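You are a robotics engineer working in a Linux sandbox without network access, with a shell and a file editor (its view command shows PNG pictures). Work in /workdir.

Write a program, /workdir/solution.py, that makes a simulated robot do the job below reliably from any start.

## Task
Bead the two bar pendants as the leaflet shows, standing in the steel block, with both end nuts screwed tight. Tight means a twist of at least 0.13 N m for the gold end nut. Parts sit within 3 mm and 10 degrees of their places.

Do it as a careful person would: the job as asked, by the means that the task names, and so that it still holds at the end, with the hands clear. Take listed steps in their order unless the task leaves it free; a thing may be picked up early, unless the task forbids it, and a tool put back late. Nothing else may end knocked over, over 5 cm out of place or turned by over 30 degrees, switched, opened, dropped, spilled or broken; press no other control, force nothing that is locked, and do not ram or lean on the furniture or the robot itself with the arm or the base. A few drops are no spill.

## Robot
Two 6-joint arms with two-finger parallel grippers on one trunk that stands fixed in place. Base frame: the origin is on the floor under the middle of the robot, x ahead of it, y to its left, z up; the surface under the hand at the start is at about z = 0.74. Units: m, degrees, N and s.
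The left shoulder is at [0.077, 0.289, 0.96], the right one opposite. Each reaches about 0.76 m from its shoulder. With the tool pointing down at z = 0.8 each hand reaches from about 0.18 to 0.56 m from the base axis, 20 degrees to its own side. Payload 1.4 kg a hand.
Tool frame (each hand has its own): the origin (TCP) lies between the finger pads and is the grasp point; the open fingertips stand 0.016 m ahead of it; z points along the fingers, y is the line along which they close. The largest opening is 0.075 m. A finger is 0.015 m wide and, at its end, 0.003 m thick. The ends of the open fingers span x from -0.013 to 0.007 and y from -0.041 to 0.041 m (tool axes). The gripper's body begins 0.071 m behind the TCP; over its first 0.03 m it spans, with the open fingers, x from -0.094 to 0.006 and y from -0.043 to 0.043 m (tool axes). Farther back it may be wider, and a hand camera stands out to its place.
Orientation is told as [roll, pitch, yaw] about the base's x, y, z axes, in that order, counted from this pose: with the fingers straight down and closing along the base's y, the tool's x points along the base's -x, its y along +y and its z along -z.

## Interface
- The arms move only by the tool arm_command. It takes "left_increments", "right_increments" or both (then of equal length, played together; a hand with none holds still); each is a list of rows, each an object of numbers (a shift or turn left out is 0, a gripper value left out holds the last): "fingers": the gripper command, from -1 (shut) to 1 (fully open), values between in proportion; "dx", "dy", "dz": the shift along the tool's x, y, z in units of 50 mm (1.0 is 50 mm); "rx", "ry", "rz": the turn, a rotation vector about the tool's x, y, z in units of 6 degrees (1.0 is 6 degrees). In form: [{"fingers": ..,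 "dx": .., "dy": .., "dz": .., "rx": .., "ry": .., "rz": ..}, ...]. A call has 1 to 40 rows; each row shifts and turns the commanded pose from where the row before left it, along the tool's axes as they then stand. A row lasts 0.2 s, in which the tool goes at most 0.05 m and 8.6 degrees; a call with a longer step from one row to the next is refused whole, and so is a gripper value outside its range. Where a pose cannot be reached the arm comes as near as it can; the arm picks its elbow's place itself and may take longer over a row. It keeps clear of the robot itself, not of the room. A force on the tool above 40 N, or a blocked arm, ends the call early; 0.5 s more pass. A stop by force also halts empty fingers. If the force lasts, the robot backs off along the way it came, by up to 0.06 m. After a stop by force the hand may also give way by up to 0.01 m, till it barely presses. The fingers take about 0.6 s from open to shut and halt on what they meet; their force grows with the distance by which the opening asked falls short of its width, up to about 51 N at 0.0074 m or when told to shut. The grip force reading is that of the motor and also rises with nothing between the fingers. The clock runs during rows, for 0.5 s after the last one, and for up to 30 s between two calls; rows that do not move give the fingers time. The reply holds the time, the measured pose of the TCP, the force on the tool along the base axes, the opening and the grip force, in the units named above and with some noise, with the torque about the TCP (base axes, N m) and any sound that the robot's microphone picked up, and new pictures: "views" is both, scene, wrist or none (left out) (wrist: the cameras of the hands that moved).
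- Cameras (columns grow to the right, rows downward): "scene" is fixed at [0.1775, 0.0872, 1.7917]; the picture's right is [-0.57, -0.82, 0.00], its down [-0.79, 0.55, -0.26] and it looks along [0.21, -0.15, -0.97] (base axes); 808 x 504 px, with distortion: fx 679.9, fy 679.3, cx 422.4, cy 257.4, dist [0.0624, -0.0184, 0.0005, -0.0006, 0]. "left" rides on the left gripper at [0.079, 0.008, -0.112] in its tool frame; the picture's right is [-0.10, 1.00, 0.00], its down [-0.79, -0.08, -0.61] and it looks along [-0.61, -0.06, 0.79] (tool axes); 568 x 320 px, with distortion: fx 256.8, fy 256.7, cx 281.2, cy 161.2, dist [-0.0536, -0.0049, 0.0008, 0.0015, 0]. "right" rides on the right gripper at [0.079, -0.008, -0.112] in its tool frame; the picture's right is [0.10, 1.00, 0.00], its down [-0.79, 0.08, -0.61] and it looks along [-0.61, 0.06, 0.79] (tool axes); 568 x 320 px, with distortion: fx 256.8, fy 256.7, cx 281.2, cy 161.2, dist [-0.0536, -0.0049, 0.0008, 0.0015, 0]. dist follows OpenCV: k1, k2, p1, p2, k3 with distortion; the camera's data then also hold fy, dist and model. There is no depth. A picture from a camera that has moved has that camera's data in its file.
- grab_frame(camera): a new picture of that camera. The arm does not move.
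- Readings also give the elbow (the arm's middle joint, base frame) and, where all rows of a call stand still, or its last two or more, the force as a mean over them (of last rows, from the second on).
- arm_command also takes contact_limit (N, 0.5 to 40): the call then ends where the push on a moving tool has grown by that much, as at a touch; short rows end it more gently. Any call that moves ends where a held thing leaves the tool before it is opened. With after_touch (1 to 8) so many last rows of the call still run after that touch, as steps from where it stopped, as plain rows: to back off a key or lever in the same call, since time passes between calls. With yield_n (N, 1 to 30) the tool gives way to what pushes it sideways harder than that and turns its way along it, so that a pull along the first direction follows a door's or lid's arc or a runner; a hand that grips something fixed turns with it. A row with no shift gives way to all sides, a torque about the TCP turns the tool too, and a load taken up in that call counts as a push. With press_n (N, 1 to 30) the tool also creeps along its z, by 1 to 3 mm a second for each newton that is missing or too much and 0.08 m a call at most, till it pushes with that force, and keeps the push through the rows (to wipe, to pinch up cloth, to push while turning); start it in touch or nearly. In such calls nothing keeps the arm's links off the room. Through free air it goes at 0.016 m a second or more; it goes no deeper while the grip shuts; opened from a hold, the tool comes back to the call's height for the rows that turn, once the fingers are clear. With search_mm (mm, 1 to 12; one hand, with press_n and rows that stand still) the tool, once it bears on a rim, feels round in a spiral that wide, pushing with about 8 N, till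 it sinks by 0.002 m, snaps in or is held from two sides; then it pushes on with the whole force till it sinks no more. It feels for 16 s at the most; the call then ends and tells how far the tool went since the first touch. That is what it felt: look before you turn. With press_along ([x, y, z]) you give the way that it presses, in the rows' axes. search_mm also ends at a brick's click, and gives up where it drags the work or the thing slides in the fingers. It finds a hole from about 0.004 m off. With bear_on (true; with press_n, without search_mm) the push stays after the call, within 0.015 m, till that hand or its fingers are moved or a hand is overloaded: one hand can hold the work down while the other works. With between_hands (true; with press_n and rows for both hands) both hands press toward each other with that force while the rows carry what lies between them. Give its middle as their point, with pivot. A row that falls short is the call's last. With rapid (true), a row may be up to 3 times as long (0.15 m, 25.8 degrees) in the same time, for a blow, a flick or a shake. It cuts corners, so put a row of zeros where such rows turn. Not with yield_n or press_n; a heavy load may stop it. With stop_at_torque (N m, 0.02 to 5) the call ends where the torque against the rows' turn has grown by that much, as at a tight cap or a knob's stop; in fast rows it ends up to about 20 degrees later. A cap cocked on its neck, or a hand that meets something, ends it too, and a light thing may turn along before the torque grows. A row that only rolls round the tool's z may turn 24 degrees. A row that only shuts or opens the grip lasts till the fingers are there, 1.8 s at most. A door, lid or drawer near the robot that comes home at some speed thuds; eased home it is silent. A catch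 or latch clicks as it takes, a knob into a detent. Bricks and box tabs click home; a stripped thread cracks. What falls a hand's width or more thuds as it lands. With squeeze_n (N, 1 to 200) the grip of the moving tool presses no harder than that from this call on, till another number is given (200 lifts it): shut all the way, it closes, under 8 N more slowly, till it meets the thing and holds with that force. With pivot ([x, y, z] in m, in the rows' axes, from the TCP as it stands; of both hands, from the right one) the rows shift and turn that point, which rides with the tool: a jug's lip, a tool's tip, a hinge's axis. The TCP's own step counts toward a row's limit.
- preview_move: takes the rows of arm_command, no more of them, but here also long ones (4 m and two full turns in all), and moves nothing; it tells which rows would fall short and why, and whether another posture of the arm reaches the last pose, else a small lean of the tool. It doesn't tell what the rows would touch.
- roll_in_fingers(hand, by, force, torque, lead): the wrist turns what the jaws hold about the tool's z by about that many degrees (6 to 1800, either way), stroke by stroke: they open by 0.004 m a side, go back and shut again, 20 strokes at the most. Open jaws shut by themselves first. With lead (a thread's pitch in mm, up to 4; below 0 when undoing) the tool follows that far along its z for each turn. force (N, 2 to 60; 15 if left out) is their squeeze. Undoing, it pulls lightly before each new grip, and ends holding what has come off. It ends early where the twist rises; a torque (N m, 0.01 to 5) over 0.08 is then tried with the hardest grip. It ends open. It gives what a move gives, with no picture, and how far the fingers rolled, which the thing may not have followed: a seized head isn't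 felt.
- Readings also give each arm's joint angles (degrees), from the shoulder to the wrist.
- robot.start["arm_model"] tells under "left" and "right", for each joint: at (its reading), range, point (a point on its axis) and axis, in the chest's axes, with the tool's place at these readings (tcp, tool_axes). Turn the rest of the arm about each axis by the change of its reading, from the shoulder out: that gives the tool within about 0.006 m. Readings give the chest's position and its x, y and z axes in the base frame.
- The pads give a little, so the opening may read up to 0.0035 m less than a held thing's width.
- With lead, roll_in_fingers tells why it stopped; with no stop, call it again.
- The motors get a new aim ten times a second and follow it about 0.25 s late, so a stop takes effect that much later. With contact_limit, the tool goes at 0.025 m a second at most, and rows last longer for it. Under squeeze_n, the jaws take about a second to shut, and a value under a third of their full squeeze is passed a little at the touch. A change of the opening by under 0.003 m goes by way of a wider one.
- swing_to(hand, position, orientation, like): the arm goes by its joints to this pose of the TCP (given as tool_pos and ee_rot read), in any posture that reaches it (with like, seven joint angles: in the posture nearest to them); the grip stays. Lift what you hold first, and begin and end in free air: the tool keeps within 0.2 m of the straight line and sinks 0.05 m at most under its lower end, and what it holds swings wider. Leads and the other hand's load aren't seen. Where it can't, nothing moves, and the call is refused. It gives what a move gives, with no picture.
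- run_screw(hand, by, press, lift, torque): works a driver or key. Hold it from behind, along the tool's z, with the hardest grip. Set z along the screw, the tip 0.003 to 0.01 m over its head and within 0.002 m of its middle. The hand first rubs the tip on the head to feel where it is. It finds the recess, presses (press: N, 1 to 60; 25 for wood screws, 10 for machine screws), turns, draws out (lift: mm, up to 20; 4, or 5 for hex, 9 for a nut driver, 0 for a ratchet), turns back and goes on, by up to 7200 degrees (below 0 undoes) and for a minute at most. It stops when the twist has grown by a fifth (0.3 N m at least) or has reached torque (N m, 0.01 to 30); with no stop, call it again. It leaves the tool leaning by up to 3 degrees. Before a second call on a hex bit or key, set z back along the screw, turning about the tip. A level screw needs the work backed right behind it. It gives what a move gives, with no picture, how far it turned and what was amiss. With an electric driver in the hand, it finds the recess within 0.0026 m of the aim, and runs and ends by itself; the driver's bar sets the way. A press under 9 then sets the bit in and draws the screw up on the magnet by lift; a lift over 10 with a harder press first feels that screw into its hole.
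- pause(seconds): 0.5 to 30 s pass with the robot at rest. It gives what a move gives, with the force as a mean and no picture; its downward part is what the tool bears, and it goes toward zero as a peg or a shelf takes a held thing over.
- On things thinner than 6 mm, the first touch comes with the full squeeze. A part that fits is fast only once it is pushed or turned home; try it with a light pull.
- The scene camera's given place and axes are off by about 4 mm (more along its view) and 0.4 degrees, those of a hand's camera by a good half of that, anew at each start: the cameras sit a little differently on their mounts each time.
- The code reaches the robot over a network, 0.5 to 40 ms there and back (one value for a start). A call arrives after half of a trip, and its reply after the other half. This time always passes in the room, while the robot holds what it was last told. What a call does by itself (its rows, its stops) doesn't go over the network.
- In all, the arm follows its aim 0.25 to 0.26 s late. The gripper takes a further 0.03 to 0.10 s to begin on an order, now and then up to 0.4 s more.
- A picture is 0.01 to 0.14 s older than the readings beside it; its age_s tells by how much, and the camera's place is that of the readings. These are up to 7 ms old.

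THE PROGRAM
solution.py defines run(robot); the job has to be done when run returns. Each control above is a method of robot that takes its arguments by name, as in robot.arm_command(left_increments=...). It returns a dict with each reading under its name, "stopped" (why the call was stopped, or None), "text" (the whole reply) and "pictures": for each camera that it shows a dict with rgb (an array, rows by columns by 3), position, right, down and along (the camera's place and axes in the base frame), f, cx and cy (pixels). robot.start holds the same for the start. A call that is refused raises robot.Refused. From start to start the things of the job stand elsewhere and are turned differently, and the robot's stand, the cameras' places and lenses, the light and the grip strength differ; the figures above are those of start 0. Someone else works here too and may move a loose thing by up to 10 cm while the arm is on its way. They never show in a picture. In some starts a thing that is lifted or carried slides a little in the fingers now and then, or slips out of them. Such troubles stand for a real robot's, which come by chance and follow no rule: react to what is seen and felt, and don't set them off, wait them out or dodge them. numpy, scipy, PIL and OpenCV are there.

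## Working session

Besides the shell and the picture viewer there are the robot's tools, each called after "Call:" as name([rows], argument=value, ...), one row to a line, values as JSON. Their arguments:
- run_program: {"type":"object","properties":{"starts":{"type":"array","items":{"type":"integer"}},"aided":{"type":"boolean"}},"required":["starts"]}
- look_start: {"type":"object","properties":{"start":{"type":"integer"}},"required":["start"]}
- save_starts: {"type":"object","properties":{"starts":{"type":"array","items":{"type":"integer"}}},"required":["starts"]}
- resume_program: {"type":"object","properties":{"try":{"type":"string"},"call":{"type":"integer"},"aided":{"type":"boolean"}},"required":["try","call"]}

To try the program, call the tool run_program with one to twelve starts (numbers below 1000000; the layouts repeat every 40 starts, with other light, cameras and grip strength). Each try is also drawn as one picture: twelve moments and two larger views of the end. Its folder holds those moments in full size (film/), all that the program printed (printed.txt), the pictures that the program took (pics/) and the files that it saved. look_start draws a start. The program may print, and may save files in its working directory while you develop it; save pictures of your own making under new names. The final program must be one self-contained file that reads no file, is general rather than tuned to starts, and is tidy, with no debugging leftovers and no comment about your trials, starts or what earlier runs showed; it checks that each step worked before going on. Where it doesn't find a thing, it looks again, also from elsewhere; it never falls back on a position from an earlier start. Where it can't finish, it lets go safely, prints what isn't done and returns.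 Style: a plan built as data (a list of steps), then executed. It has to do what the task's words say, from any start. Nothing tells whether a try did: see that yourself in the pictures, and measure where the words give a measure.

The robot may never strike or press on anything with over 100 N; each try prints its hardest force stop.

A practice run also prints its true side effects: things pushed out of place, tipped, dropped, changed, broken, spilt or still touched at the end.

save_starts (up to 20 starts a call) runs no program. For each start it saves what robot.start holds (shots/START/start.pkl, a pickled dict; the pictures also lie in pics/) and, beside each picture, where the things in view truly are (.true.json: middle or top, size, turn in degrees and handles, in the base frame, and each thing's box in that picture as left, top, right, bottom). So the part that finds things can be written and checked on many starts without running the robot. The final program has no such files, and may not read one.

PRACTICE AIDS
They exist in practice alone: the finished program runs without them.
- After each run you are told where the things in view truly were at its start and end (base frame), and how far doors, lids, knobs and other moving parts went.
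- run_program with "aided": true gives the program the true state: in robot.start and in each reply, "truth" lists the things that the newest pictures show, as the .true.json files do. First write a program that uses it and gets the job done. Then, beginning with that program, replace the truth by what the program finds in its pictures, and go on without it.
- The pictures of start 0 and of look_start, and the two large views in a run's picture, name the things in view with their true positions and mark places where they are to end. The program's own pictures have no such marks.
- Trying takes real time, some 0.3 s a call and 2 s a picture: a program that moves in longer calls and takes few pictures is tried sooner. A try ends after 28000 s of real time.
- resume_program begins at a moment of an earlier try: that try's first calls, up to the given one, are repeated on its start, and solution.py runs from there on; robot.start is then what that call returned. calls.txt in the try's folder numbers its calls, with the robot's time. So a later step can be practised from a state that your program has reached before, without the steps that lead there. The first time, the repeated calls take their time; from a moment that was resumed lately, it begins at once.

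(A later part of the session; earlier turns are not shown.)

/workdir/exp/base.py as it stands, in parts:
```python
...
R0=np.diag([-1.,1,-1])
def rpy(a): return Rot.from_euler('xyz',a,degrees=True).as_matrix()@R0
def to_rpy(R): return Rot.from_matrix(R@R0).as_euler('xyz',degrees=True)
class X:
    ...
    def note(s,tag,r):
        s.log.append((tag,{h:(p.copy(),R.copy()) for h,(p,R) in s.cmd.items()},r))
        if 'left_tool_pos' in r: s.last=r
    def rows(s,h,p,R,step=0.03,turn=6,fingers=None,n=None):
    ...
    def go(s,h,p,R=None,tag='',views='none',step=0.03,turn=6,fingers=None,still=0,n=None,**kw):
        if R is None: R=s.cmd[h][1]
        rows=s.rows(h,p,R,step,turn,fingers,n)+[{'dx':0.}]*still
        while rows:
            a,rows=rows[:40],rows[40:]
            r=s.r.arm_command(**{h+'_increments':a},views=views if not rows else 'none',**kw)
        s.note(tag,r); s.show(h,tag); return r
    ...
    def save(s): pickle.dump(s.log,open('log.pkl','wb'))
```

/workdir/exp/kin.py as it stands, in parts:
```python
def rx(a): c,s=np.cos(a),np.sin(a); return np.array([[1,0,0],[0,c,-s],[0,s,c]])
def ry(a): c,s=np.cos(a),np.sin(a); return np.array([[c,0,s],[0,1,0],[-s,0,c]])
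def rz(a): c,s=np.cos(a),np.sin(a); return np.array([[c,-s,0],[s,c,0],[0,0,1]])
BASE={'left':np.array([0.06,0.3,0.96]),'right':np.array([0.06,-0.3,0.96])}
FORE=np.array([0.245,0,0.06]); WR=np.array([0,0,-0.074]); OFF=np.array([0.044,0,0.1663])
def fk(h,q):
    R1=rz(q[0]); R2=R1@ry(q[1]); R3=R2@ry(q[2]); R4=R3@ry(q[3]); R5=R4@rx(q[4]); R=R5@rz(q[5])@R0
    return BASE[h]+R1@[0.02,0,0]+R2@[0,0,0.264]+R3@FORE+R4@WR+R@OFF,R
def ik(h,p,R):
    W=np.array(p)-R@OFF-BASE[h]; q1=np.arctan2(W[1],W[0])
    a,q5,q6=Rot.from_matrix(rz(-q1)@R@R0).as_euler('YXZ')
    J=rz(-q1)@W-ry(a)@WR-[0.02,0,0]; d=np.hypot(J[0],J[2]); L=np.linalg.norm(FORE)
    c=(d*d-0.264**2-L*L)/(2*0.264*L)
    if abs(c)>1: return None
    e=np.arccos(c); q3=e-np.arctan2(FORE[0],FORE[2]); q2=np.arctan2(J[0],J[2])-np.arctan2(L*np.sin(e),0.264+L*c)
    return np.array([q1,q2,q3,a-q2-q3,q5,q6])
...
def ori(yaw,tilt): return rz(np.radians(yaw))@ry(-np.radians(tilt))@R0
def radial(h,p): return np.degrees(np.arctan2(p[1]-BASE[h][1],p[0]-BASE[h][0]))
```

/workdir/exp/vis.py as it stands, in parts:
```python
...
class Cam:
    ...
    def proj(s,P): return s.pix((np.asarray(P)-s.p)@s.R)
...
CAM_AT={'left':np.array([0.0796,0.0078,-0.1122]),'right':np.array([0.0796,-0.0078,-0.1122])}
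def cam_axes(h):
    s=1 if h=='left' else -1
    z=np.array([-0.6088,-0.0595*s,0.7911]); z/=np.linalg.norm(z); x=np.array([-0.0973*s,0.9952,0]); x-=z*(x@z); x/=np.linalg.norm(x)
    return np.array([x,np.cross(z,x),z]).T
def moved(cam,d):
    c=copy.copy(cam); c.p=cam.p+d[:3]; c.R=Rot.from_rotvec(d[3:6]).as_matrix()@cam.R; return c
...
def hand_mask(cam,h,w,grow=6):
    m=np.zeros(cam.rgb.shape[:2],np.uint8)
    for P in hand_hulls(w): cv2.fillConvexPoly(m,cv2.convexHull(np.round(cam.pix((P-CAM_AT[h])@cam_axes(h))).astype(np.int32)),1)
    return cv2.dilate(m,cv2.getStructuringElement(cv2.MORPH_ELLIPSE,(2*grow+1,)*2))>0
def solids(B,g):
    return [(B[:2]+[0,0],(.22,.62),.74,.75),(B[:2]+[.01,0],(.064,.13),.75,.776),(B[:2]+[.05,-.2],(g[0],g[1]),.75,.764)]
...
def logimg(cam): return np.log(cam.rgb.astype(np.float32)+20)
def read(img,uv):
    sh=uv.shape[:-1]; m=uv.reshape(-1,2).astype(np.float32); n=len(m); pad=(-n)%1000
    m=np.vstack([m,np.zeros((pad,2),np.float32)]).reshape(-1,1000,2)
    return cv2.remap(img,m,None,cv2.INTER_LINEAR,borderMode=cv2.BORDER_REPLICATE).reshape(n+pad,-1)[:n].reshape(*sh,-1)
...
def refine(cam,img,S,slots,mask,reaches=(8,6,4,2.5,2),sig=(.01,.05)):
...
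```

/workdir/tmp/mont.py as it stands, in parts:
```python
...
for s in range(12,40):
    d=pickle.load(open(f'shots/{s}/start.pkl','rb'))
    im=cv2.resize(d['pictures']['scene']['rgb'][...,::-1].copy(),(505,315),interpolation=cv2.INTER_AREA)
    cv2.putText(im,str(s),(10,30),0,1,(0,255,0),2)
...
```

View /workdir/tmp/a.png

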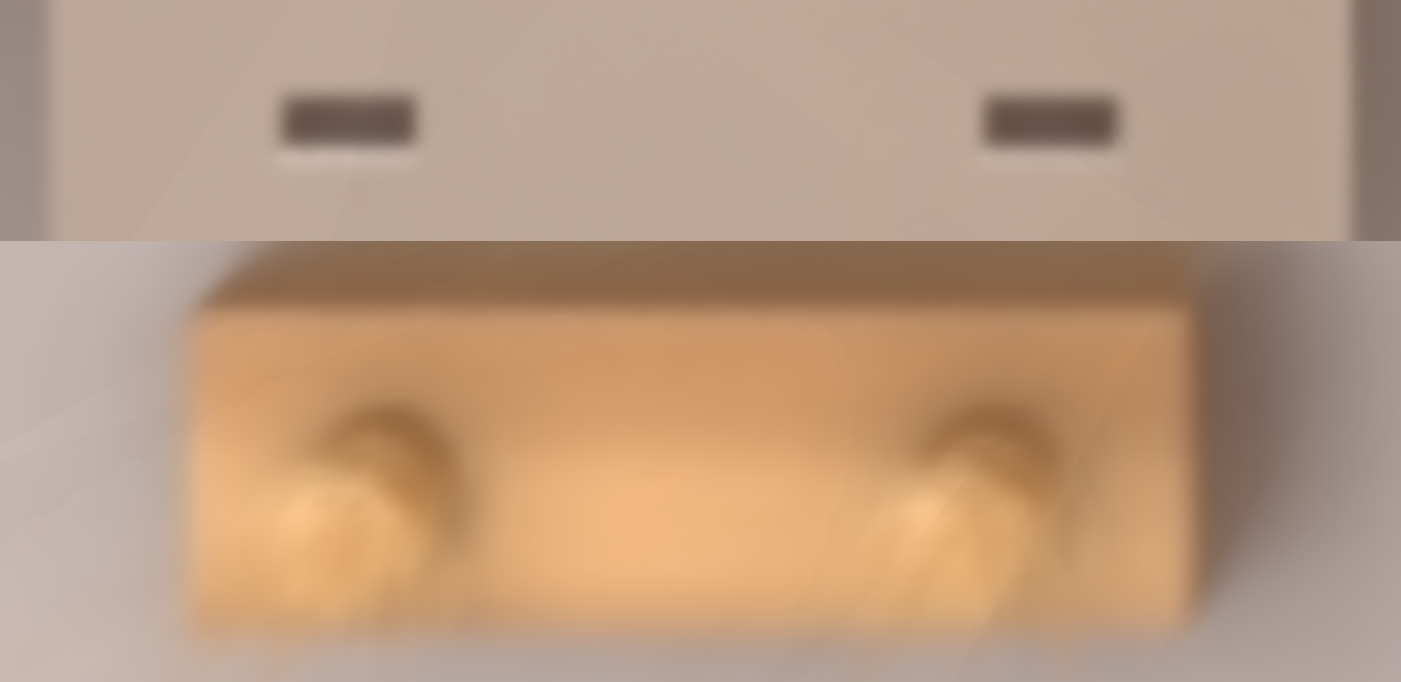

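```bash
cd /workdir; cat > tmp/t.py <<'E'
for f in('base','kin','vis'): exec(open(f'exp/{f}.py').read())
np.set_printoptions(precision=2,suppress=True,linewidth=170)
out=pickle.load(open('tmp/fits.pkl','rb')); new=[]
for s,h,r,cam,c2,info,B in out:
    S=solids(B,(.032,.1)); slots=[(B[:2]+[.01,y],(.0048,.013)) for y in(-.035,.035)]
    m=hand_mask(cam,h,r[h+'_opening']); img=logimg(cam)
    c3,info=refine(c2,img,S,slots,m,reaches=(4,2.5,2)); new.append((s,h,r,cam,c3,info,B))
    p,R=np.array(r[h+'_tool_pos']),rpy(r[h+'_ee_rot']); dR=c3.R@cam.R.T; pt=c3.p+dR@(p-cam.p); q=ik(h,p,R); qt=ik(h,pt,dR@R)
    C=np.linalg.inv(info['H']+np.eye(6))
    if s==0 or (s==2 and h=='left'): print(s,h[0],f"{info['good']:.2f} {np.median(abs(info['r'])):.2f}",np.degrees(q).round(0),'dp',(pt-p)*1e3,'dq',np.degrees(qt-q) if qt is not None else None,'sd',(np.sqrt(np.diag(C))[:3]*1e3).max().round(2))
pickle.dump(new,open('tmp/fits2.pkl','wb'))
E
python3 tmp/t.py
```

```text
0 r 0.96 0.19 [ 26.  32. -11. -30.  -4. -26.] dp [-4.93  5.61  5.45] dq [ 0.96 -5.67  7.58 -7.09  0.01 -0.47] sd 0.38
0 r 0.94 0.08 [ 24.  29.  -1. -55.  28.  42.] dp [-4.93  3.4  11.96] dq [ 0.47 -4.82  6.17 -6.23  0.49  0.29] sd 0.46
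0 r 0.99 0.05 [ 41.  34.  -5. -63. -20. -27.] dp [-13.64   7.53  14.44] dq [ 2.13 -5.01  6.5  -5.62 -1.68 -0.97] sd 1.58
0 r 0.98 0.12 [ 25.  23.   3. -47.   9.  23.] dp [-4.85  6.61  7.87] dq [ 1.09 -5.15  6.62 -6.91  0.   -0.09] sd 0.47
0 r 0.99 0.05 [ 48.  48. -38. -43. -12. -19.] dp [-1.41  5.73  6.85] dq [-0.02 -4.88  8.81 -8.71  1.99  0.94] sd 683.76
0 r 0.90 0.10 [ 43.  33. -11. -48. -19. -31.] dp [-10.58  10.74   8.37] dq [ 1.98 -4.63  6.8  -6.86 -0.65 -0.34] sd 0.45
0 r 0.95 0.07 [ 51.  55. -58. -15.  10.  32.] dp [-4.26 12.3  12.28] dq [  1.16  -8.05  13.13 -11.11   0.06  -0.54] sd 3.47
0 r 0.98 0.12 [ 21.   7.  26. -63.  12.  20.] dp [-5.07  4.11 11.46] dq [ 0.79 -5.23  5.1  -5.21  0.25  0.27] sd 0.63
0 r 0.92 0.14 [ 26.   9.  24. -67.  20.  26.] dp [-6.01  2.28 12.68] dq [ 0.72 -5.19  5.19 -5.33 -0.12 -0.13] sd 0.81
0 r 0.96 0.10 [ 43.  25.  -6. -44.  -2.  -6.] dp [-8.47  8.73 10.13] dq [ 1.71 -4.56  5.41 -5.63 -0.55 -0.77] sd 0.76
0 r 0.99 0.06 [ 45.  25.  -2. -53.  18.  28.] dp [-3.97  4.43 11.38] dq [ 0.53 -4.05  5.04 -5.81  0.61  0.2 ] sd 3.27
0 r 0.96 0.08 [ 33.  23.   3. -56. -14. -24.] dp [-9.72  9.08 10.95] dq [ 1.84 -5.05  6.42 -6.36 -0.64 -0.33] sd 0.55
0 r 0.69 0.14 [ 51.  64. -61. -13.  -3. -12.] dp [ 1.84  3.84 19.05] dq [  0.38 -14.91  24.3  -18.3   -0.72   0.4 ] sd 1.24
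0 r 0.95 0.17 [ 26.  43. -27. -24.  -6. -42.] dp [-5.6   7.4   5.64] dq [ 1.08 -6.16  9.3  -8.09  0.14 -0.22] sd 0.41
0 r 0.95 0.16 [ 27.  14.  14. -56.  -6. -11.] dp [-6.7   5.23 10.58] dq [ 1.24 -5.34  5.92 -5.85 -0.45 -0.37] sd 0.46
0 r 0.99 0.07 [ 34.  27.  -5. -54.   7.  11.] dp [-4.72  4.93 11.42] dq [ 0.78 -4.57  5.97 -6.34  0.04 -0.07] sd 0.84
0 l 0.92 0.20 [-37.  43. -28. -23.   6.  42.] dp [ 1.    1.28 -2.68] dq [-0.59 -1.87  3.73 -3.32  2.36  1.18] sd 0.34
0 l 0.83 0.12 [-53.  53. -41. -37.  12.  23.] dp [-0.76 -3.88 -1.39] dq [-1.19 -0.25  1.2  -1.61  3.37  1.86] sd 0.84
0 l 0.88 0.21 [-47.  40. -20. -37.   6.  15.] dp [ 0.4  -2.09 -2.76] dq [-0.94 -0.84  2.29 -2.69  2.56  1.12] sd 0.51
0 l 0.90 0.13 [-27.  30. -11. -37.  -4. -12.] dp [ 1.24 -0.91 -1.47] dq [-0.76 -1.04  2.13 -2.59  2.22  1.2 ] sd 0.49
0 l 0.88 0.14 [-41.  21.   1. -50.  13.  23.] dp [0.99 1.06 0.17] dq [-0.57 -1.03  1.96 -2.18  2.23  0.87] sd 0.4
0 l 0.93 0.13 [-34.  42. -34. -28.   7.  17.] dp [ 0.08 -1.49 -0.26] dq [-0.84 -1.71  3.29 -3.    2.35  1.09] sd 0.92
0 l 0.96 0.14 [-42.  33.  -7. -42. -11. -32.] dp [ 1.88 -2.05 -4.09] dq [-0.96 -0.44  1.79 -2.88  2.8   1.61] sd 0.58
0 l 0.94 0.12 [-42.  49. -38. -44. -15. -24.] dp [-0.76 -2.68 -2.17] dq [-0.85 -1.41  3.38 -3.41  2.36  1.25] sd 0.82
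0 l 0.84 0.15 [-25.  20.   8. -46.   6.  17.] dp [-1.1   0.55 -1.57] dq [-0.83 -1.82  3.2  -3.27  2.23  1.03] sd 0.44
0 l 0.89 0.16 [-39.  23.   1. -60. -18. -24.] dp [ 2.87  2.11 -1.09] dq [-0.16 -0.74  1.63 -2.11  1.86  0.81] sd 1.26
0 l 0.83 0.12 [-26.  16.  16. -54.  12.  30.] dp [-1.14  2.51 -0.21] dq [-0.47 -1.99  3.21 -3.24  1.8   0.47] sd 0.66
0 l 0.83 0.12 [-42.  32. -11. -54.   7.  10.] dp [-0.63  0.33  2.35] dq [-0.88 -1.08  1.69 -1.6   2.98  1.38] sd 0.82
0 l 0.94 0.17 [-33.  56. -51. -15.   4.  23.] dp [ 1.14 -1.36 -1.92] dq [-0.77 -2.13  4.42 -3.63  2.33  1.04] sd 0.3
0 l 0.77 0.16 [-29.  12.  18. -48.   9.  25.] dp [ 0.8   1.56 -0.94] dq [-0.58 -1.29  2.11 -2.37  2.01  0.8 ] sd 0.48
0 l 0.94 0.12 [-26.  26.   1. -34.   1.   1.] dp [ 1.03 -1.07 -0.33] dq [-0.88 -0.84  1.28 -1.67  2.15  1.42] sd 0.59
0 l 0.84 0.20 [-47.  21.  10. -58.  26.  40.] dp [0.58 1.77 1.43] dq [-0.62 -1.04  1.98 -2.18  2.41  0.83] sd 0.36
2 l 0.86 0.11 [-57.  33. -13. -50.  -5. -10.] dp [  1.38  12.36 -11.18] dq [ 0.96  0.08  1.78  0.35 -0.11 -0.07] sd 0.93
2 l 0.87 0.13 [-49.  19.   7. -57.   6.  11.] dp [ -0.91   7.13 -10.31] dq [ 0.81  0.86  0.52  0.66 -0.82 -0.22] sd 0.69
2 l 0.94 0.16 [-47.  25.   2. -35.   7.  43.] dp [-0.21  6.5  -4.19] dq [ 0.88  1.21 -0.76  1.81 -0.49  0.14] sd 0.33
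2 l 0.89 0.17 [-62.  36. -12. -49.  11.  24.] dp [ 2.7  10.48 -9.95] dq [ 1.07  0.96  0.09  1.49 -0.55  0.05] sd 0.61
2 l 0.94 0.16 [-57.  25.   1. -44.   5.  14.] dp [ 0.11  8.77 -7.87] dq [ 0.82  0.96  0.15  1.29 -0.32  0.08] sd 0.47
2 l 0.93 0.12 [-34.  12.  14. -43.  -4. -12.] dp [-1.97  5.68 -5.38] dq [ 1.    1.04 -0.23  1.24 -0.78  0.21] sd 0.52
2 l 0.95 0.14 [-59.  50. -38. -24.  -4. -18.] dp [ 2.87 11.75 -7.67] dq [1.04 0.61 0.6  1.22 0.07 0.38] sd 0.58
2 l 0.92 0.21 [-52.   8.  19. -55.  14.  23.] dp [-0.4   6.8  -7.88] dq [ 1.04  1.1  -0.17  1.36 -1.04 -0.25] sd 0.7
2 l 0.89 0.15 [-41.  21.  -1. -40.   7.  18.] dp [-1.12  6.11 -5.98] dq [ 0.9   1.03 -0.4   1.5  -0.81  0.16] sd 0.66
2 l 0.94 0.12 [-53.  18.  13. -48. -11. -33.] dp [ 1.48 11.25 -7.26] dq [ 1.42  0.83  0.34  1.24 -0.4  -0.11] sd 0.38
2 l 0.95 0.11 [-50.  32.  -6. -56. -15. -24.] dp [-1.24 11.24 -8.93] dq [ 0.92  0.32  0.79  1.36 -0.55 -0.22] sd 0.79
2 l 0.90 0.13 [-33.   1.  28. -49.   6.  17.] dp [-3.39  3.95 -6.05] dq [ 0.75  0.76  0.36  0.57 -0.82  0.15] sd 0.42
2 l 0.92 0.17 [-47.   9.  21. -64. -19. -25.] dp [ 0.97  9.42 -9.36] dq [ 1.33  1.06  0.    1.64 -0.79 -0.2 ] sd 0.71
2 l 0.91 0.11 [-48.  40. -28. -28.  -3. -11.] dp [ 1.54  9.73 -6.12] dq [ 1.25  1.27 -0.92  2.15 -0.8   0.09] sd 0.43
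2 l 0.88 0.15 [-43.  51. -39. -12.   0.  33.] dp [ 0.81  5.55 -2.86] dq [ 0.83  1.88 -2.41  2.65 -0.52  0.34] sd 0.34
2 l 0.88 0.19 [-35.  -2.  37. -54.  14.  34.] dp [-1.81  4.08 -5.69] dq [ 1.04  1.32 -0.27  0.86 -0.99  0.05] sd 0.57
```

```bash
cd /workdir; cat > tmp/t.py <<'E'
for f in('base','kin','vis'): exec(open(f'exp/{f}.py').read())
np.set_printoptions(precision=2,suppress=True,linewidth=170)
out=pickle.load(open('tmp/fits2.pkl','rb'))
for gam in (0,1,2.2):
  res={};new=[]
  for s,h,r,cam,c2,info,B in out:
    if info['good']<.75: continue
    S=solids(B,(.032,.1)); slots=[(B[:2]+[.01,y],(.0048,.013)) for y in(-.035,.035)]
    m=hand_mask(cam,h,r[h+'_opening']); img=logimg(cam) if gam==0 else ((cam.rgb/140.)**gam/gam).astype(np.float32)
    c3,info=refine(c2,img,S,slots,m,reaches=(2.5,2)); res.setdefault((s,h),[]).append(info); new.append((s,h,r,cam,c3,info,B))
  print(gam,[round(np.median(abs(np.hstack([i['r'] for i in v]))),3) for v in res.values()])
  for K in (0,1,2,10,11,12,13,20,21,22,23,30):
    print('  ',K,np.array([np.median(np.hstack([i['r'][i['K']==K] for i in v])) for v in res.values()]),end='' if K%2==0 else '\n')
  print()
  pickle.dump(new,open(f'tmp/fits_g{gam}.pkl','wb'))
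  # intrinsics
  if gam==1:
   for key in res:
    it=[o for o in new if o[:2]==key]
    def f(x):
        rr=[]
        for j,(s,h,r,cam,c,info,B) in enumerate(it):
            c=moved(c,x[5+6*j:11+6*j]); c.f=c.f+x[:2]; c.c=c.c+x[2:4]; c.k=c.k+[x[4],0,0,0,0]
            rr.append(((c.proj(info['P'])-info['q'])*info['n']).sum(1)*info['w'])
        return np.r_[np.hstack(rr),x[5:]*10]
    o=least_squares(f,np.zeros(5+6*len(it)),loss='cauchy',f_scale=.2,x_scale='jac',max_nfev=15); print(key,o.x[:4],round(o.x[4],4),np.median(abs(o.fun)).round(3))
E
python3 tmp/t.py
```

```text
0 [np.float64(0.107), np.float64(0.143), np.float64(0.142), np.float64(0.148), np.float64(0.113), np.float64(0.14)]
   0 [0.02 0.03 0.02 0.05 0.02 0.03]   1 [-0.12 -0.1   0.2  -0.01 -0.45 -0.07]
   2 [ 0.04  0.21 -0.17  0.02  0.04  0.05]   10 [-0.08 -0.15 -0.09 -0.09 -0.06 -0.24]   11 [-0.12 -0.25 -0.07 -0.15 -0.09 -0.2 ]
   12 [0.18 0.37 0.16 0.27 0.06 0.3 ]   13 [-0.05  0.1  -0.14  0.    0.03 -0.02]
   20 [-0.5  -0.46 -0.4  -0.35 -0.33 -0.45]   21 [0.11 0.35 0.03 0.28 0.05 0.39]
   22 [0.51 0.74 0.46 0.64 0.51 0.9 ]   23 [-0.63 -0.34 -0.29 -0.23 -0.33 -0.17]
   30 [-0.06  0.1   0.01  0.04 -0.03  0.14]
1 [np.float64(0.107), np.float64(0.142), np.float64(0.13), np.float64(0.139), np.float64(0.112), np.float64(0.13)]
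   0 [0.02 0.04 0.02 0.04 0.02 0.04]   1 [-0.11 -0.09  0.23  0.01 -0.36 -0.05]
   2 [ 0.02  0.15 -0.19 -0.    0.05  0.02]   10 [-0.07 -0.1  -0.05 -0.07 -0.02 -0.14]   11 [-0.09 -0.22 -0.04 -0.11 -0.05 -0.19]
   12 [0.16 0.32 0.1  0.22 0.03 0.25]   13 [-0.07  0.09 -0.15 -0.    0.04 -0.03]
   20 [-0.4  -0.45 -0.28 -0.3  -0.31 -0.41]   21 [0.13 0.34 0.07 0.32 0.09 0.41]
   22 [0.39 0.53 0.27 0.44 0.36 0.65]   23 [-0.72 -0.23 -0.49 -0.25 -0.47 -0.14]
   30 [-0.13  0.02 -0.11 -0.06 -0.13  0.06]
(0, 'right') [-1.54 -1.92 -1.94 -3.83] -0.0011 0.095
(0, 'left') [-5.1  -7.57  0.35 -3.88] 0.0012 0.141
(2, 'right') [-0.85 -0.06 -2.15 -3.58] -0.0012 0.101
(2, 'left') [-2.19 -1.39 -0.64 -3.28] 0.0007 0.117
(5, 'right') [-3.28 -3.8  -2.67 -4.05] -0.0019 0.105
(5, 'left') [-5.12 -4.59 -1.41 -5.7 ] 0.0033 0.119
2.2 [np.float64(0.105), np.float64(0.132), np.float64(0.127), np.float64(0.12), np.float64(0.12), np.float64(0.114)]
   0 [0.02 0.03 0.01 0.03 0.01 0.03]   1 [-0.08 -0.09  0.3   0.07 -0.29  0.01]
   2 [ 0.02  0.11 -0.22 -0.04  0.04 -0.02]   10 [-0.04 -0.04 -0.01 -0.02  0.   -0.09]   11 [-0.02 -0.17  0.02 -0.05 -0.02 -0.11]
   12 [0.17 0.29 0.04 0.16 0.01 0.18]   13 [-0.06  0.06 -0.14  0.01  0.04 -0.  ]
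   20 [-0.43 -0.34 -0.19 -0.26 -0.24 -0.4 ]   21 [0.26 0.4  0.22 0.4  0.22 0.52]
   22 [0.32 0.32 0.09 0.23 0.23 0.4 ]   23 [-0.68 -0.33 -0.47 -0.29 -0.44 -0.09]
   30 [-0.26 -0.07 -0.28 -0.22 -0.3  -0.09]
```

```bash
cd /workdir; cat > tmp/t.py <<'E'
for f in('base','kin','vis'): exec(open(f'exp/{f}.py').read())
np.set_printoptions(precision=2,suppress=True,linewidth=170)
from scipy.sparse import lil_matrix
for gam in (1,2.2):
  it=[o for o in pickle.load(open(f'tmp/fits_g{gam}.pkl','rb')) if len(o[5]['r'])>150]
  for intr in (0,1):
    NG=20
    def lin(o):
        s,h,r,cam,c,info,B=o; P=info['P'];K=info['K']; Q=P-[B[0],B[1],0]; G=np.zeros((len(P),3,NG))
        bd=K<10; st=K//10==2; sl=K==30
        G[bd&(abs(Q[:,0]+.11)<1e-6),0,0]=1; G[bd&(abs(Q[:,0]-.11)<1e-6),0,1]=1; G[bd&(abs(Q[:,1]+.31)<1e-6),1,2]=1; G[bd&(abs(Q[:,1]-.31)<1e-6),1,3]=1
        G[st&(abs(Q[:,0]-.034)<1e-6),0,4]=1; G[st&(abs(Q[:,0]-.066)<1e-6),0,5]=1; G[st&(abs(Q[:,1]+.25)<1e-6),1,6]=1; G[st&(abs(Q[:,1]+.15)<1e-6),1,7]=1
        G[st&(abs(Q[:,2]-.764)<1e-6),2,8]=1; G[bd&(abs(Q[:,2]-.75)<1e-6),2,9]=1; G[bd&(abs(Q[:,2]-.74)<1e-6),2,10]=1
        G[sl,0,11]=np.sign(Q[sl,0]-.01)*(abs(abs(Q[sl,0]-.01)-.0024)<1e-6); G[sl,0,12]=1;G[(K==12),2,13]=1; G[(K==22),2,14]=1
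        def f(x):
            cc=moved(c,x[NG:]*1e-3); cc.f=cc.f+x[15:17]*intr; cc.c=cc.c+x[17:19]*intr; cc.k=cc.k+[x[19]*1e-3*intr,0,0,0,0]
            return ((cc.proj(P+G@x[:NG]*1e-3)-info['q'])*info['n']).sum(1)
        r0=f(np.zeros(NG+6)); return r0,np.stack([(f(e*1e-2)-r0)/1e-2 for e in np.eye(NG+6)],1),info['w']
    Ls=[lin(o) for o in it]; x=np.zeros(NG); d=np.zeros((len(it),6))
    for k in range(12):
        H=np.eye(NG)*.3;g=x*.3;st=[];rs=[]
        for (r0,J,w0),dd in zip(Ls,d):
            r=r0+J@np.r_[x,dd]; w=w0/(1+(r/.3)**2)**2; A=J.T@(w[:,None]*J); b=J.T@(w*r); Di=np.linalg.inv(A[NG:,NG:]+np.eye(6)*1e-3); rs.append(r)
            H+=A[:NG,:NG]-A[:NG,NG:]@Di@A[NG:,:NG]; g+=b[:NG]-A[:NG,NG:]@Di@b[NG:]; st.append((Di,A[NG:,:NG],b[NG:]))
        dx=-np.linalg.solve(H,g); x+=dx
        for j,(Di,A,b) in enumerate(st): d[j]-=Di@(b+A@dx)
    print(gam,intr,'board',x[:4],x[9:11],'stand',x[4:9],'slot',x[11:13],'foot',x[13:15],'intr',x[15:],np.median(abs(np.hstack(rs))).round(3))
E
python3 tmp/t.py
```

```text
1 0 board [ 0.17 -0.19 -0.29  0.2 ] [-0.56  0.31] stand [ 0.12 -0.01 -0.63 -0.6   0.56] slot [0.05 0.06] foot [0.7  0.89] intr [0. 0. 0. 0. 0.] 0.085
1 1 board [ 0.06 -0.15  0.02  0.19] [-0.54  0.36] stand [ 0.16  0.05 -0.41 -0.44  0.55] slot [0.06 0.06] foot [0.7  0.88] intr [ 0.54  0.46 -1.21  0.15 -0.28] 0.083
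2.2 0 board [ 0.06  0.01 -0.69  0.5 ] [-0.49 -0.12] stand [ 0.16 -0.14 -0.88 -0.84  0.7 ] slot [0.24 0.04] foot [0.54 0.5 ] intr [0. 0. 0. 0. 0.] 0.089
2.2 1 board [-0.06  0.08 -0.35  0.46] [-0.49 -0.06] stand [ 0.22 -0.07 -0.63 -0.68  0.69] slot [0.24 0.04] foot [0.54 0.5 ] intr [ 0.77  0.6  -1.22  0.03 -0.41] 0.087
```

```bash
cd /workdir; cat > tmp/t.py <<'E'
for f in('base','kin','vis'): exec(open(f'exp/{f}.py').read())
np.set_printoptions(precision=2,suppress=True,linewidth=190)
out=pickle.load(open('tmp/fits_g1.pkl','rb'))
def lever(h,q):
    R1=rz(q[0]); R2=R1@ry(q[1]); R3=R2@ry(q[2]); R4=R3@ry(q[3]); R5=R4@rx(q[4]); R=R5@rz(q[5])@R0
    a=R1@[0.02,0,0]; b=a+R2@[0,0,.264]; c=b+R3@FORE; w=c+R4@WR; g=w+R@[0,0,.07]
    y=R1[:,1]; M=[(1.2,(a+b)/2),(1.,(b+c)/2),(.8,(c+w)/2),(.8,g)]
    T=lambda ax,p,ms:sum(m*9.81*np.cross(x-p,[0,0,-1])@ax for m,x in ms)
    return np.array([0,T(y,a,M),T(y,b,M[1:]),T(y,c,M[2:]),T(R4[:,0],w,M[3:]),0])
def model(h,q,x,use,sg):
    qq=q+np.radians(x[:6]*use[0]+x[12:18]*lever(h,q)*use[1]+x[24:30]*sg*use[3]); p,R=fk(h,qq)
    p=p+R@x[6:9]*1e-3; R=R@Rot.from_rotvec(np.radians(x[9:12])).as_matrix()
    Rb=Rot.from_rotvec(np.radians(x[21:24]*use[2])).as_matrix(); p=BASE[h]+Rb@(p-BASE[h])+x[18:21]*1e-3*use[2]; R=Rb@R
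    return p+R@CAM_AT[h],R@cam_axes(h)
for key in [(s,h) for s in(0,2,5) for h in('right','left')]:
  h=key[1]; it=[o for o in out if o[:2]==key]; Q=[ik(h,o[2][h+'_tool_pos'],rpy(o[2][h+'_ee_rot'])) for o in it]
  allq={id(o):q for o,q in zip(it,Q)}
  SG=[np.sign(Q[i]-Q[i-1])*(i>0) for i in range(len(Q))]
  for use in ((0,0,0,0),(1,0,0,0),(1,1,0,0),(1,1,1,0),(1,1,0,1)):
    def errs(x):
        E=[]
        for o,q,sg in zip(it,Q,SG):
            p,R=model(h,q,x,use,sg); c=o[4]; E.append(np.r_[p-c.p,Rot.from_matrix(R@c.R.T).as_rotvec()])
        return np.array(E)
    Ws=[np.linalg.cholesky(np.linalg.inv(np.linalg.inv(o[5]['H']+np.eye(6))+np.diag([3e-4**2]*3+[1e-3**2]*3))).T for o in it]
    f=lambda x:np.r_[np.hstack([W@e for W,e in zip(Ws,errs(x))]),x/np.r_[[2]*6,[8]*3,[4]*3,[.5]*6,[5]*3,[1]*3,[.3]*6]]
    o=least_squares(f,np.zeros(30),loss='soft_l1'); E=errs(o.x)
    tip=np.array([e[:3]+np.cross(e[3:],o_[4].R[:,2]*.15) for e,o_ in zip(E,it)])
    print(key,use,'cost %.0f'%o.cost,'tip',np.median(abs(tip),0)*1e3,'rot',np.degrees(np.median(abs(E[:,3:]),0)),*(('\n     dq',o.x[:6],'tool',o.x[6:12],'k',o.x[13:17],'bl',o.x[24:]) if use==(1,1,0,1) else ()))
E
python3 tmp/t.py
```

```text
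(0, 'right') (0, 0, 0, 0) cost 897 tip [3.86 3.54 1.88] rot [1.43 1.42 0.26]
(0, 'right') (1, 0, 0, 0) cost 220 tip [0.94 1.05 1.67] rot [0.22 0.16 0.24]
(0, 'right') (1, 1, 0, 0) cost 173 tip [0.97 1.17 1.23] rot [0.14 0.13 0.23]
(0, 'right') (1, 1, 1, 0) cost 103 tip [0.89 0.92 0.76] rot [0.09 0.19 0.22]
(0, 'right') (1, 1, 0, 1) cost 157 tip [0.62 1.47 1.12] rot [0.13 0.12 0.17] 
     dq [ 1.53 -6.16  4.4  -5.48 -0.06 -0.  ] tool [ 2.79 -2.66 -1.65  0.44 -0.52  0.49] k [0.25 0.05 0.04 0.07] bl [-0.12  0.    0.02  0.01 -0.08 -0.07]
(0, 'left') (0, 0, 0, 0) cost 301 tip [0.63 1.1  1.06] rot [0.69 0.23 0.17]
(0, 'left') (1, 0, 0, 0) cost 146 tip [0.57 1.43 0.88] rot [0.17 0.11 0.18]
(0, 'left') (1, 1, 0, 0) cost 123 tip [0.71 0.91 0.29] rot [0.14 0.11 0.17]
(0, 'left') (1, 1, 1, 0) cost 96 tip [0.62 1.02 0.24] rot [0.08 0.13 0.15]
(0, 'left') (1, 1, 0, 1) cost 94 tip [0.31 0.64 0.3 ] rot [0.13 0.09 0.11] 
     dq [-0.79 -2.06  1.2  -1.87  2.09  0.18] tool [-0.78  1.14  1.8  -0.07 -0.42 -0.94] k [0.1  0.09 0.2  1.22] bl [-0.15 -0.11 -0.08 -0.   -0.07 -0.06]
(2, 'right') (0, 0, 0, 0) cost 340 tip [1.38 0.93 1.24] rot [0.68 0.41 0.21]
(2, 'right') (1, 0, 0, 0) cost 188 tip [0.53 1.24 0.99] rot [0.29 0.11 0.2 ]
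(2, 'right') (1, 1, 0, 0) cost 156 tip [0.75 0.93 1.24] rot [0.11 0.16 0.21]
(2, 'right') (1, 1, 1, 0) cost 82 tip [0.46 0.62 0.29] rot [0.06 0.11 0.19]
(2, 'right') (1, 1, 0, 1) cost 124 tip [0.46 0.66 0.92] rot [0.16 0.07 0.19] 
     dq [-0.83 -1.06 -1.41 -0.31  1.52 -0.02] tool [ 3.62  1.25 -2.13  0.1  -0.15 -0.15] k [ 0.11  0.36  0.37 -0.48] bl [-0.14  0.13  0.06 -0.   -0.2  -0.04]
(2, 'left') (0, 0, 0, 0) cost 463 tip [3.17 1.97 1.38] rot [0.36 0.17 0.19]
(2, 'left') (1, 0, 0, 0) cost 160 tip [0.61 0.96 1.2 ] rot [0.21 0.14 0.11]
(2, 'left') (1, 1, 0, 0) cost 147 tip [0.46 1.22 0.99] rot [0.25 0.09 0.12]
(2, 'left') (1, 1, 1, 0) cost 68 tip [0.42 0.4  0.56] rot [0.05 0.1  0.18]
(2, 'left') (1, 1, 0, 1) cost 113 tip [0.63 0.77 0.83] rot [0.21 0.11 0.11] 
     dq [ 1.24  0.65 -1.87  1.09 -0.31  0.07] tool [-0.44 -2.13 -1.02  0.36  0.12  0.11] k [0.03 0.37 0.07 0.26] bl [-0.17 -0.21 -0.18 -0.09 -0.11 -0.04]
(5, 'right') (0, 0, 0, 0) cost 283 tip [1.09 0.73 1.4 ] rot [0.15 0.69 0.06]
(5, 'right') (1, 0, 0, 0) cost 183 tip [0.86 0.7  0.99] rot [0.17 0.21 0.11]
(5, 'right') (1, 1, 0, 0) cost 137 tip [0.67 0.37 0.51] rot [0.13 0.16 0.12]
(5, 'right') (1, 1, 1, 0) cost 109 tip [0.59 0.39 0.52] rot [0.06 0.11 0.14]
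(5, 'right') (1, 1, 0, 1) cost 129 tip [0.63 0.39 0.49] rot [0.1  0.19 0.12] 
     dq [-0.95 -1.64 -1.57 -0.87  1.86 -0.57] tool [ 3.84  1.74 -5.73 -0.24 -0.2   2.12] k [ 0.12  0.46  0.22 -0.28] bl [-0.07 -0.05 -0.07 -0.01 -0.03 -0.05]
(5, 'left') (0, 0, 0, 0) cost 156 tip [1.07 0.72 0.91] rot [0.32 0.14 0.11]
(5, 'left') (1, 0, 0, 0) cost 86 tip [0.9  0.5  1.03] rot [0.14 0.1  0.14]
(5, 'left') (1, 1, 0, 0) cost 73 tip [0.66 0.76 0.68] rot [0.14 0.06 0.12]
(5, 'left') (1, 1, 1, 0) cost 58 tip [0.5  0.47 0.75] rot [0.07 0.06 0.12]
(5, 'left') (1, 1, 0, 1) cost 50 tip [0.38 0.6  0.54] rot [0.13 0.06 0.08] 
     dq [-0.67 -2.68  1.25 -1.73  0.98  0.05] tool [ 4.29  0.13 -3.16 -0.09  0.03 -0.23] k [0.15 0.02 0.47 0.68] bl [-0.12 -0.12 -0.06  0.   -0.05 -0.13]
```

```bash
cd /workdir; cat > exp/e3.py <<'E'
def run(robot):
    x=X(robot); x.show=lambda h,t:None
    rng=np.random.default_rng(1); h='right'
    try:
        x.go('left',[0.22,0.42,0.97],ori(30,0))
        for p0,t in (([0.47,-0.03,0.88],25),([0.33,-0.13,0.88],15)):
            p0=np.array(p0); R=ori(radial(h,p0),t)
            x.go(h,p0+[0,0,.03],R)
            r=robot.swing_to(hand=h,position=list(p0),orientation=list(to_rpy(R))); x.cmd[h]=(p0,R); x.note('swing',r)
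            q0=ik(h,p0,R)
            for a in [1,2,3,3.2,3.4,3.6,3.8,4,3,2.6,2.2,1.8,1.4,1,.6,.2,0,-.2,-.4,-.6,-.8,-1,-2,-3,-2,-1.5,-1,-.5,0,.5,1]:
                p,Rr=fk(h,q0+np.radians(a)*np.array([1,1,-1,1,1,1])); x.go(h,p,Rr,'ramp')
            for k in range(6):
                qt=q0+np.radians(rng.uniform(-.5,.5,6)); rows=[]
                amp=np.radians([.6,1.2,1.2,1.2,1.2,1.2])*[1,1,-1,1,1,1]
                seq=[1,-.85,.7,-.55,.4,-.25,.1,0] if k<3 else [1,1,-.85,-.85,.7,.7,-.55,-.55,.4,.4,-.25,-.25,.1,.1,0]
                for a in seq: rows+=x.rows(h,*fk(h,qt+a*amp),n=1)
                x.note('dither',robot.arm_command(right_increments=rows))
            for k in range(3): x.note('still',robot.arm_command(right_increments=[{'dx':0.}]))
    finally: x.save()
E
cat exp/base.py exp/kin.py exp/e3.py > solution.py
```

```text
(no output)
```

Call:
run_program(starts=[0])

```text
start 0: the program ran to its end; ended at 93 s after 85 calls; force stops 0; side effects: none; picture: runs/006_start0/film.png
truly, at the start (base frame, m): gold pendant bar middle [0.525, -0.17, 0.79], turned -90.0 degrees; red bead middle [0.317, -0.056, 0.746], turned 160.0 degrees; white bead middle [0.613, -0.058, 0.746], turned 157.0 degrees; black bead middle [0.569, 0.19, 0.756], turned -10.0 degrees; white bead middle [0.319, 0.063, 0.746], turned -89.0 degrees; gold pendant bar middle [0.525, -0.23, 0.79], turned -90.0 degrees; green bead middle [0.381, 0.014, 0.756], turned -43.0 degrees; blue bead middle [0.396, -0.035, 0.756], turned 72.0 degrees; yellow bead middle [0.618, 0.28, 0.746], turned 27.0 degrees; blue bead middle [0.406, -0.088, 0.756], turned -42.0 degrees; gold end nut middle [0.424, -0.139, 0.758], turned -21.0 degrees; gold end nut middle [0.597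, -0.272, 0.748], turned 168.0 degrees; purple bead middle [0.42, 0.222, 0.756], turned -90.0 degrees; steel beading block middle [0.485, 0.0, 0.763], turned -90.0 degrees; grey beading board middle [0.475, 0.0, 0.752], turned -90.0 degrees; pink bead middle [0.475, 0.27, 0.756], turned -90.0 degrees
truly, at the end (base frame, m): gold pendant bar middle [0.525, -0.17, 0.79], turned -90.0 degrees; red bead middle [0.317, -0.056, 0.746], turned 160.0 degrees; white bead middle [0.613, -0.058, 0.746], turned 157.0 degrees; black bead middle [0.569, 0.19, 0.756], turned -10.0 degrees; white bead middle [0.319, 0.063, 0.746], turned -89.0 degrees; gold pendant bar middle [0.525, -0.23, 0.79], turned -90.0 degrees; green bead middle [0.381, 0.014, 0.756], turned -43.0 degrees; blue bead middle [0.396, -0.035, 0.756], turned 72.0 degrees; yellow bead middle [0.618, 0.28, 0.746], turned 27.0 degrees; blue bead middle [0.406, -0.088, 0.756], turned -42.0 degrees; gold end nut middle [0.424, -0.139, 0.758], turned -21.0 degrees; gold end nut middle [0.597, -0.272, 0.748], turned 168.0 degrees; steel beading block middle [0.485, 0.0, 0.763], turned -90.0 degrees; grey beading board middle [0.475, 0.0, 0.752], turned -90.0 degrees; purple bead middle [0.42, 0.222, 0.756], turned -90.0 degrees; pink bead middle [0.475, 0.27, 0.756], turned -90.0 degrees
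```

```bash
cd /workdir; cat > tmp/t.py <<'E'
for f in('base','kin'): exec(open(f'exp/{f}.py').read())
import glob
np.set_printoptions(precision=2,suppress=True,linewidth=190,sign=' ',floatmode='fixed')
L=pickle.load(open(sorted(glob.glob('runs/*/log.pkl'))[-1],'rb')); h='right'
for tag,c,r in L[1:]:
    if not tag: continue
    qc=ik(h,*c[h]); q=ik(h,r[h+'_tool_pos'],rpy(r[h+'_ee_rot']))
    if tag=='swing': q0=qc
    print(tag[:2],'%.1f'%np.degrees(qc-q0)[0],np.degrees(qc-q),(c[h][0]-r[h+'_tool_pos'])*1e3)
E
python3 tmp/t.py
```

```text
sw 0.0 [ 0.33  0.72  0.69 -0.51 -0.57 -0.14] [-2.60 -0.20 -9.10]
ra 1.0 [ 0.23  0.93 -0.44  0.50  0.08  0.30] [-2.11  0.98 -5.79]
ra 2.0 [ 0.22  0.70 -0.94  0.51  0.51  0.39] [-0.45  3.38 -1.25]
ra 3.0 [ 0.29  0.68 -0.65  0.47  0.28  0.30] [-1.61  2.60 -2.57]
ra 3.2 [ 0.27  0.64 -0.55  0.41  0.60  0.52] [-2.11  2.92 -2.72]
ra 3.4 [ 0.18  0.60 -0.48  0.37  0.69  0.42] [-2.02  2.53 -2.68]
ra 3.6 [ 0.36  0.35 -0.03  0.04  0.37  0.54] [-2.73  2.63 -2.74]
ra 3.8 [ 0.29  0.54 -0.19  0.19  0.51  0.34] [-2.86  2.53 -3.59]
ra 4.0 [ 0.23  0.80 -0.53  0.47  0.70  0.50] [-2.69  2.52 -4.14]
ra 3.0 [-0.39 -0.19  0.48 -0.34 -0.23 -0.29] [ 1.69 -3.40 -0.67]
ra 2.6 [-0.35 -0.47 -0.05  0.31 -0.30 -0.35] [ 1.96 -3.07  3.86]
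ra 2.2 [-0.27 -0.87  0.18 -0.11 -0.58 -0.46] [ 2.89 -2.36  6.29]
ra 1.8 [-0.42 -0.87 -0.05  0.16 -0.41 -0.16] [ 3.49 -3.19  7.22]
ra 1.4 [-0.35 -0.99  0.25 -0.11 -0.43 -0.34] [ 2.86 -2.84  6.86]
ra 1.0 [-0.21 -1.00  0.17 -0.10 -0.80 -0.40] [ 3.09 -2.52  7.41]
ra 0.6 [-0.30 -1.17  0.28 -0.23 -0.79 -0.53] [ 3.58 -2.93  8.36]
ra 0.2 [-0.39 -1.02  0.11 -0.09 -0.46 -0.39] [ 3.54 -2.87  7.92]
ra -0.0 [-0.21 -1.14  0.50 -0.46 -0.69 -0.20] [ 2.90 -2.50  7.20]
ra -0.2 [-0.29 -1.07  0.28 -0.11 -0.60 -0.42] [ 2.65 -2.94  7.38]
ra -0.4 [-0.30 -0.86  0.08  0.08 -0.29 -0.16] [ 2.20 -2.48  6.57]
ra -0.6 [-0.37 -1.07  0.27 -0.10 -0.50 -0.38] [ 2.84 -3.33  7.45]
ra -0.8 [-0.23 -1.01  0.33 -0.33 -0.61 -0.16] [ 2.86 -2.49  6.84]
ra -1.0 [-0.31 -0.88 -0.04  0.12 -0.51 -0.39] [ 2.88 -2.75  7.33]
ra -2.0 [-0.29 -0.78 -0.08  0.04 -0.52 -0.42] [ 3.02 -2.48  6.89]
ra -3.0 [-0.27 -0.88 -0.04 -0.17 -0.52 -0.29] [ 3.52 -2.16  7.69]
ra -2.0 [ 0.49 -0.02 -0.70  0.26  0.12  0.04] [-0.18  5.12  3.69]
ra -1.5 [ 0.31  0.45 -0.60  0.11  0.46  0.43] [-0.22  4.21 -0.49]
ra -1.0 [ 0.35  0.64 -0.51  0.05  0.24  0.09] [-0.62  3.85 -2.57]
ra -0.5 [ 0.22  0.64 -0.36  0.21  0.72  0.35] [-1.88  3.14 -3.54]
ra -0.0 [ 0.36  0.77 -0.54  0.37  0.33  0.27] [-2.00  3.30 -3.80]
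ra 0.5 [ 0.26  0.63 -0.50  0.07  0.28  0.23] [-0.48  3.11 -2.55]
ra 1.0 [ 0.19  0.81 -0.84  0.43  0.54  0.44] [-0.51  3.08 -2.59]
di 0.0 [-0.08 -0.02  0.04 -0.28 -0.12  0.07] [ 1.43 -0.41  0.24]
di 0.3 [ 0.02 -0.36  0.12 -0.28 -0.06  0.02] [ 0.87  0.54  2.60]
di -0.2 [-0.08 -0.03 -0.08  0.16 -0.15  0.15] [ 0.49 -1.12  0.54]
di -0.3 [-0.07 -0.45  0.07  0.28 -0.27  0.15] [ 0.10 -1.68  3.04]
di 0.5 [ 0.02 -0.10 -0.11 -0.24 -0.00  0.12] [ 1.39  1.00  1.67]
di 0.0 [-0.06 -0.05 -0.18  0.24 -0.08  0.00] [ 0.39 -0.66  1.09]
st 0.0 [-0.06 -0.05 -0.18  0.24 -0.08  0.00] [ 0.39 -0.66  1.09]
st 0.0 [-0.06 -0.05 -0.18  0.24 -0.08  0.00] [ 0.39 -0.66  1.09]
st 0.0 [-0.07 -0.03 -0.21  0.25 -0.08  0.01] [ 0.49 -0.66  1.09]
sw 0.0 [-0.33  0.67  0.41 -0.19 -0.15 -0.16] [-1.00 -3.20 -5.30]
ra 1.0 [ 0.27  0.35 -0.54  0.18  0.46  0.45] [ 0.26  3.13  0.46]
ra 2.0 [ 0.34  0.48 -0.44  0.21  0.45  0.10] [-0.94  3.16 -0.66]
ra 3.0 [ 0.38  0.44 -0.53  0.18  0.31  0.28] [-0.20  3.29 -0.06]
ra 3.2 [ 0.31  0.48 -0.56  0.36  0.49  0.35] [-0.77  2.97 -0.17]
ra 3.4 [ 0.36  0.70 -0.81  0.58  0.56  0.40] [-0.85  3.44 -0.29]
ra 3.6 [ 0.08  0.67 -0.67  0.23  0.31  0.28] [ 0.97  2.11 -0.71]
ra 3.8 [ 0.30  0.87 -0.90  0.45  0.51  0.47] [ 0.08  3.47 -0.82]
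ra 4.0 [ 0.27  0.44 -0.47  0.23  0.56  0.29] [-0.81  3.03 -0.33]
ra 3.0 [-0.38 -0.49  0.46 -0.23 -0.16 -0.16] [ 0.60 -2.61  0.64]
ra 2.6 [-0.19 -0.81  0.47 -0.20 -0.42 -0.36] [ 0.52 -2.07  2.28]
ra 2.2 [-0.34 -0.87  0.54 -0.37 -0.36 -0.41] [ 1.22 -2.35  2.32]
ra 1.8 [-0.30 -0.92  0.60 -0.55 -0.39 -0.46] [ 1.49 -1.94  2.36]
ra 1.4 [-0.25 -0.60  0.19 -0.14 -0.50 -0.31] [ 1.74 -1.95  2.31]
ra 1.0 [-0.42 -0.67  0.41 -0.46 -0.39 -0.25] [ 2.26 -2.47  1.86]
ra 0.6 [-0.29 -0.45  0.13 -0.09 -0.45 -0.39] [ 1.65 -2.01  1.81]
ra 0.2 [-0.35 -0.87  0.50 -0.33 -0.43 -0.34] [ 1.32 -2.67  2.47]
ra -0.0 [-0.13 -0.84  0.68 -0.54 -0.64 -0.56] [ 0.70 -2.10  1.60]
ra -0.2 [-0.30 -0.82  0.48 -0.35 -0.40 -0.21] [ 1.27 -2.34  2.33]
ra -0.4 [-0.38 -0.92  0.59 -0.36 -0.15 -0.23] [ 0.73 -2.38  2.36]
ra -0.6 [-0.47 -1.12  0.79 -0.56 -0.43 -0.35] [ 1.29 -3.42  2.59]
ra -0.8 [-0.30 -0.61  0.32 -0.22 -0.47 -0.32] [ 1.34 -2.47  1.83]
ra -1.0 [-0.31 -0.71  0.45 -0.34 -0.67 -0.51] [ 1.48 -2.92  1.86]
ra -2.0 [-0.43 -0.62  0.51 -0.42 -0.54 -0.44] [ 1.50 -3.32  1.15]
ra -3.0 [-0.44 -0.54  0.51 -0.48 -0.38 -0.10] [ 1.44 -3.21  0.75]
ra -2.0 [ 0.21  0.40 -0.48  0.11  0.27  0.19] [ 0.70  2.48  0.05]
ra -1.5 [ 0.22  0.42 -0.40  0.12  0.57  0.39] [-0.19  2.89 -0.45]
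ra -1.0 [ 0.27  0.37 -0.31  0.01  0.42  0.47] [-0.12  2.68 -0.54]
ra -0.5 [ 0.25  0.50 -0.56  0.25  0.43  0.32] [ 0.11  2.85 -0.22]
ra -0.0 [ 0.41  0.26 -0.36  0.10  0.37  0.28] [-0.50  3.40  0.20]
ra 0.5 [ 0.30  0.63 -0.72  0.49  0.27  0.40] [-0.05  2.52 -0.27]
ra 1.0 [ 0.10  0.50 -0.74  0.64  0.67  0.51] [-0.34  2.33  0.46]
di -0.5 [ 0.05 -0.34  0.04 -0.15 -0.17 -0.05] [ 0.84  0.33  1.69]
di 0.1 [ 0.02 -0.48  0.18  0.10 -0.20 -0.17] [-0.55 -0.72  1.65]
di -0.4 [ 0.13 -0.31  0.12  0.08 -0.23 -0.17] [-0.62 -0.18  1.05]
di -0.3 [-0.13 -0.23  0.05 -0.02  0.13  0.18] [ 0.32 -0.33  0.99]
di -0.2 [ 0.08 -0.18 -0.21  0.07  0.01  0.06] [ 0.82  1.01  1.85]
di -0.3 [ 0.01 -0.43  0.22 -0.29 -0.25 -0.01] [ 0.79 -0.30  1.30]
st -0.3 [ 0.02 -0.42  0.21 -0.29 -0.25 -0.03] [ 0.79 -0.20  1.30]
st -0.3 [ 0.02 -0.42  0.21 -0.29 -0.25 -0.03] [ 0.79 -0.20  1.30]
st -0.3 [ 0.02 -0.42  0.21 -0.29 -0.25 -0.03] [ 0.79 -0.20  1.30]
```

```bash
cd /workdir; cat >> exp/vis.py <<'E'
def rays(cam,uv):
    uv=np.asarray(uv,float); K=np.array([[cam.f[0],0,cam.c[0]],[0,cam.f[1],cam.c[1]],[0,0,1]])
    x=cv2.undistortPoints(uv.reshape(-1,1,2),K,cam.k).reshape(uv.shape)
    d=np.concatenate([x,np.ones_like(x[...,:1])],-1); return (d/np.linalg.norm(d,axis=-1,keepdims=True))@cam.R.T
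def toolcam(pic,h):
    c=Cam(pic); c.p=CAM_AT[h].copy(); c.R=cam_axes(h); return c
E
cat > tmp/t.py <<'E'
for f in('base','kin','vis'): exec(open(f'exp/{f}.py').read())
np.set_printoptions(precision=2,suppress=True,linewidth=190)
# rectified mean views of the fingers over all starts: onto x=0.007 (front) and y=+-w/2 (inner faces)
def planes(c,w):
    Y,Z=np.meshgrid(np.arange(-.012,.04,.0001),np.arange(-.07,.022,.0001)); X,Z2=np.meshgrid(np.arange(-.06,.012,.0001),np.arange(-.07,.022,.0001))
    f=c.rgb.astype(np.float32)
    return np.hstack([read(f,c.proj(np.stack([Y*0+.007,s*(w/2+Y),Z],-1))) for s in(-1,1)]+[read(f,c.proj(np.stack([X,X*0+w/2,Z2],-1)))])
acc=0
for s in range(40):
    d=pickle.load(open(f'shots/{s}/start.pkl','rb'))
    acc=acc+planes(toolcam(d['pictures']['right'],'right'),.0752)/40
im=np.clip(acc[...,::-1]*1.6,0,255).astype(np.uint8).copy()
for z in range(0,920,100): cv2.line(im,(0,z),(2000,z),(0,255,0),1); cv2.putText(im,str(z//10-70),(0,z+14),0,.5,(0,255,0))
for x0,o,n in((0,-12,520),(520,-12,520),(1040,-60,720)):
    for v in range(-60,45,10):
        x=(v-o)*10
        if 0<=x<n: cv2.line(im,(x0+x,0),(x0+x,920),(0,255,255),1); cv2.putText(im,str(v),(x0+x+2,910),0,.5,(0,0,255))
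cv2.imwrite('tmp/a.png',im)
E
python3 tmp/t.py
```

```text
(no output)
```

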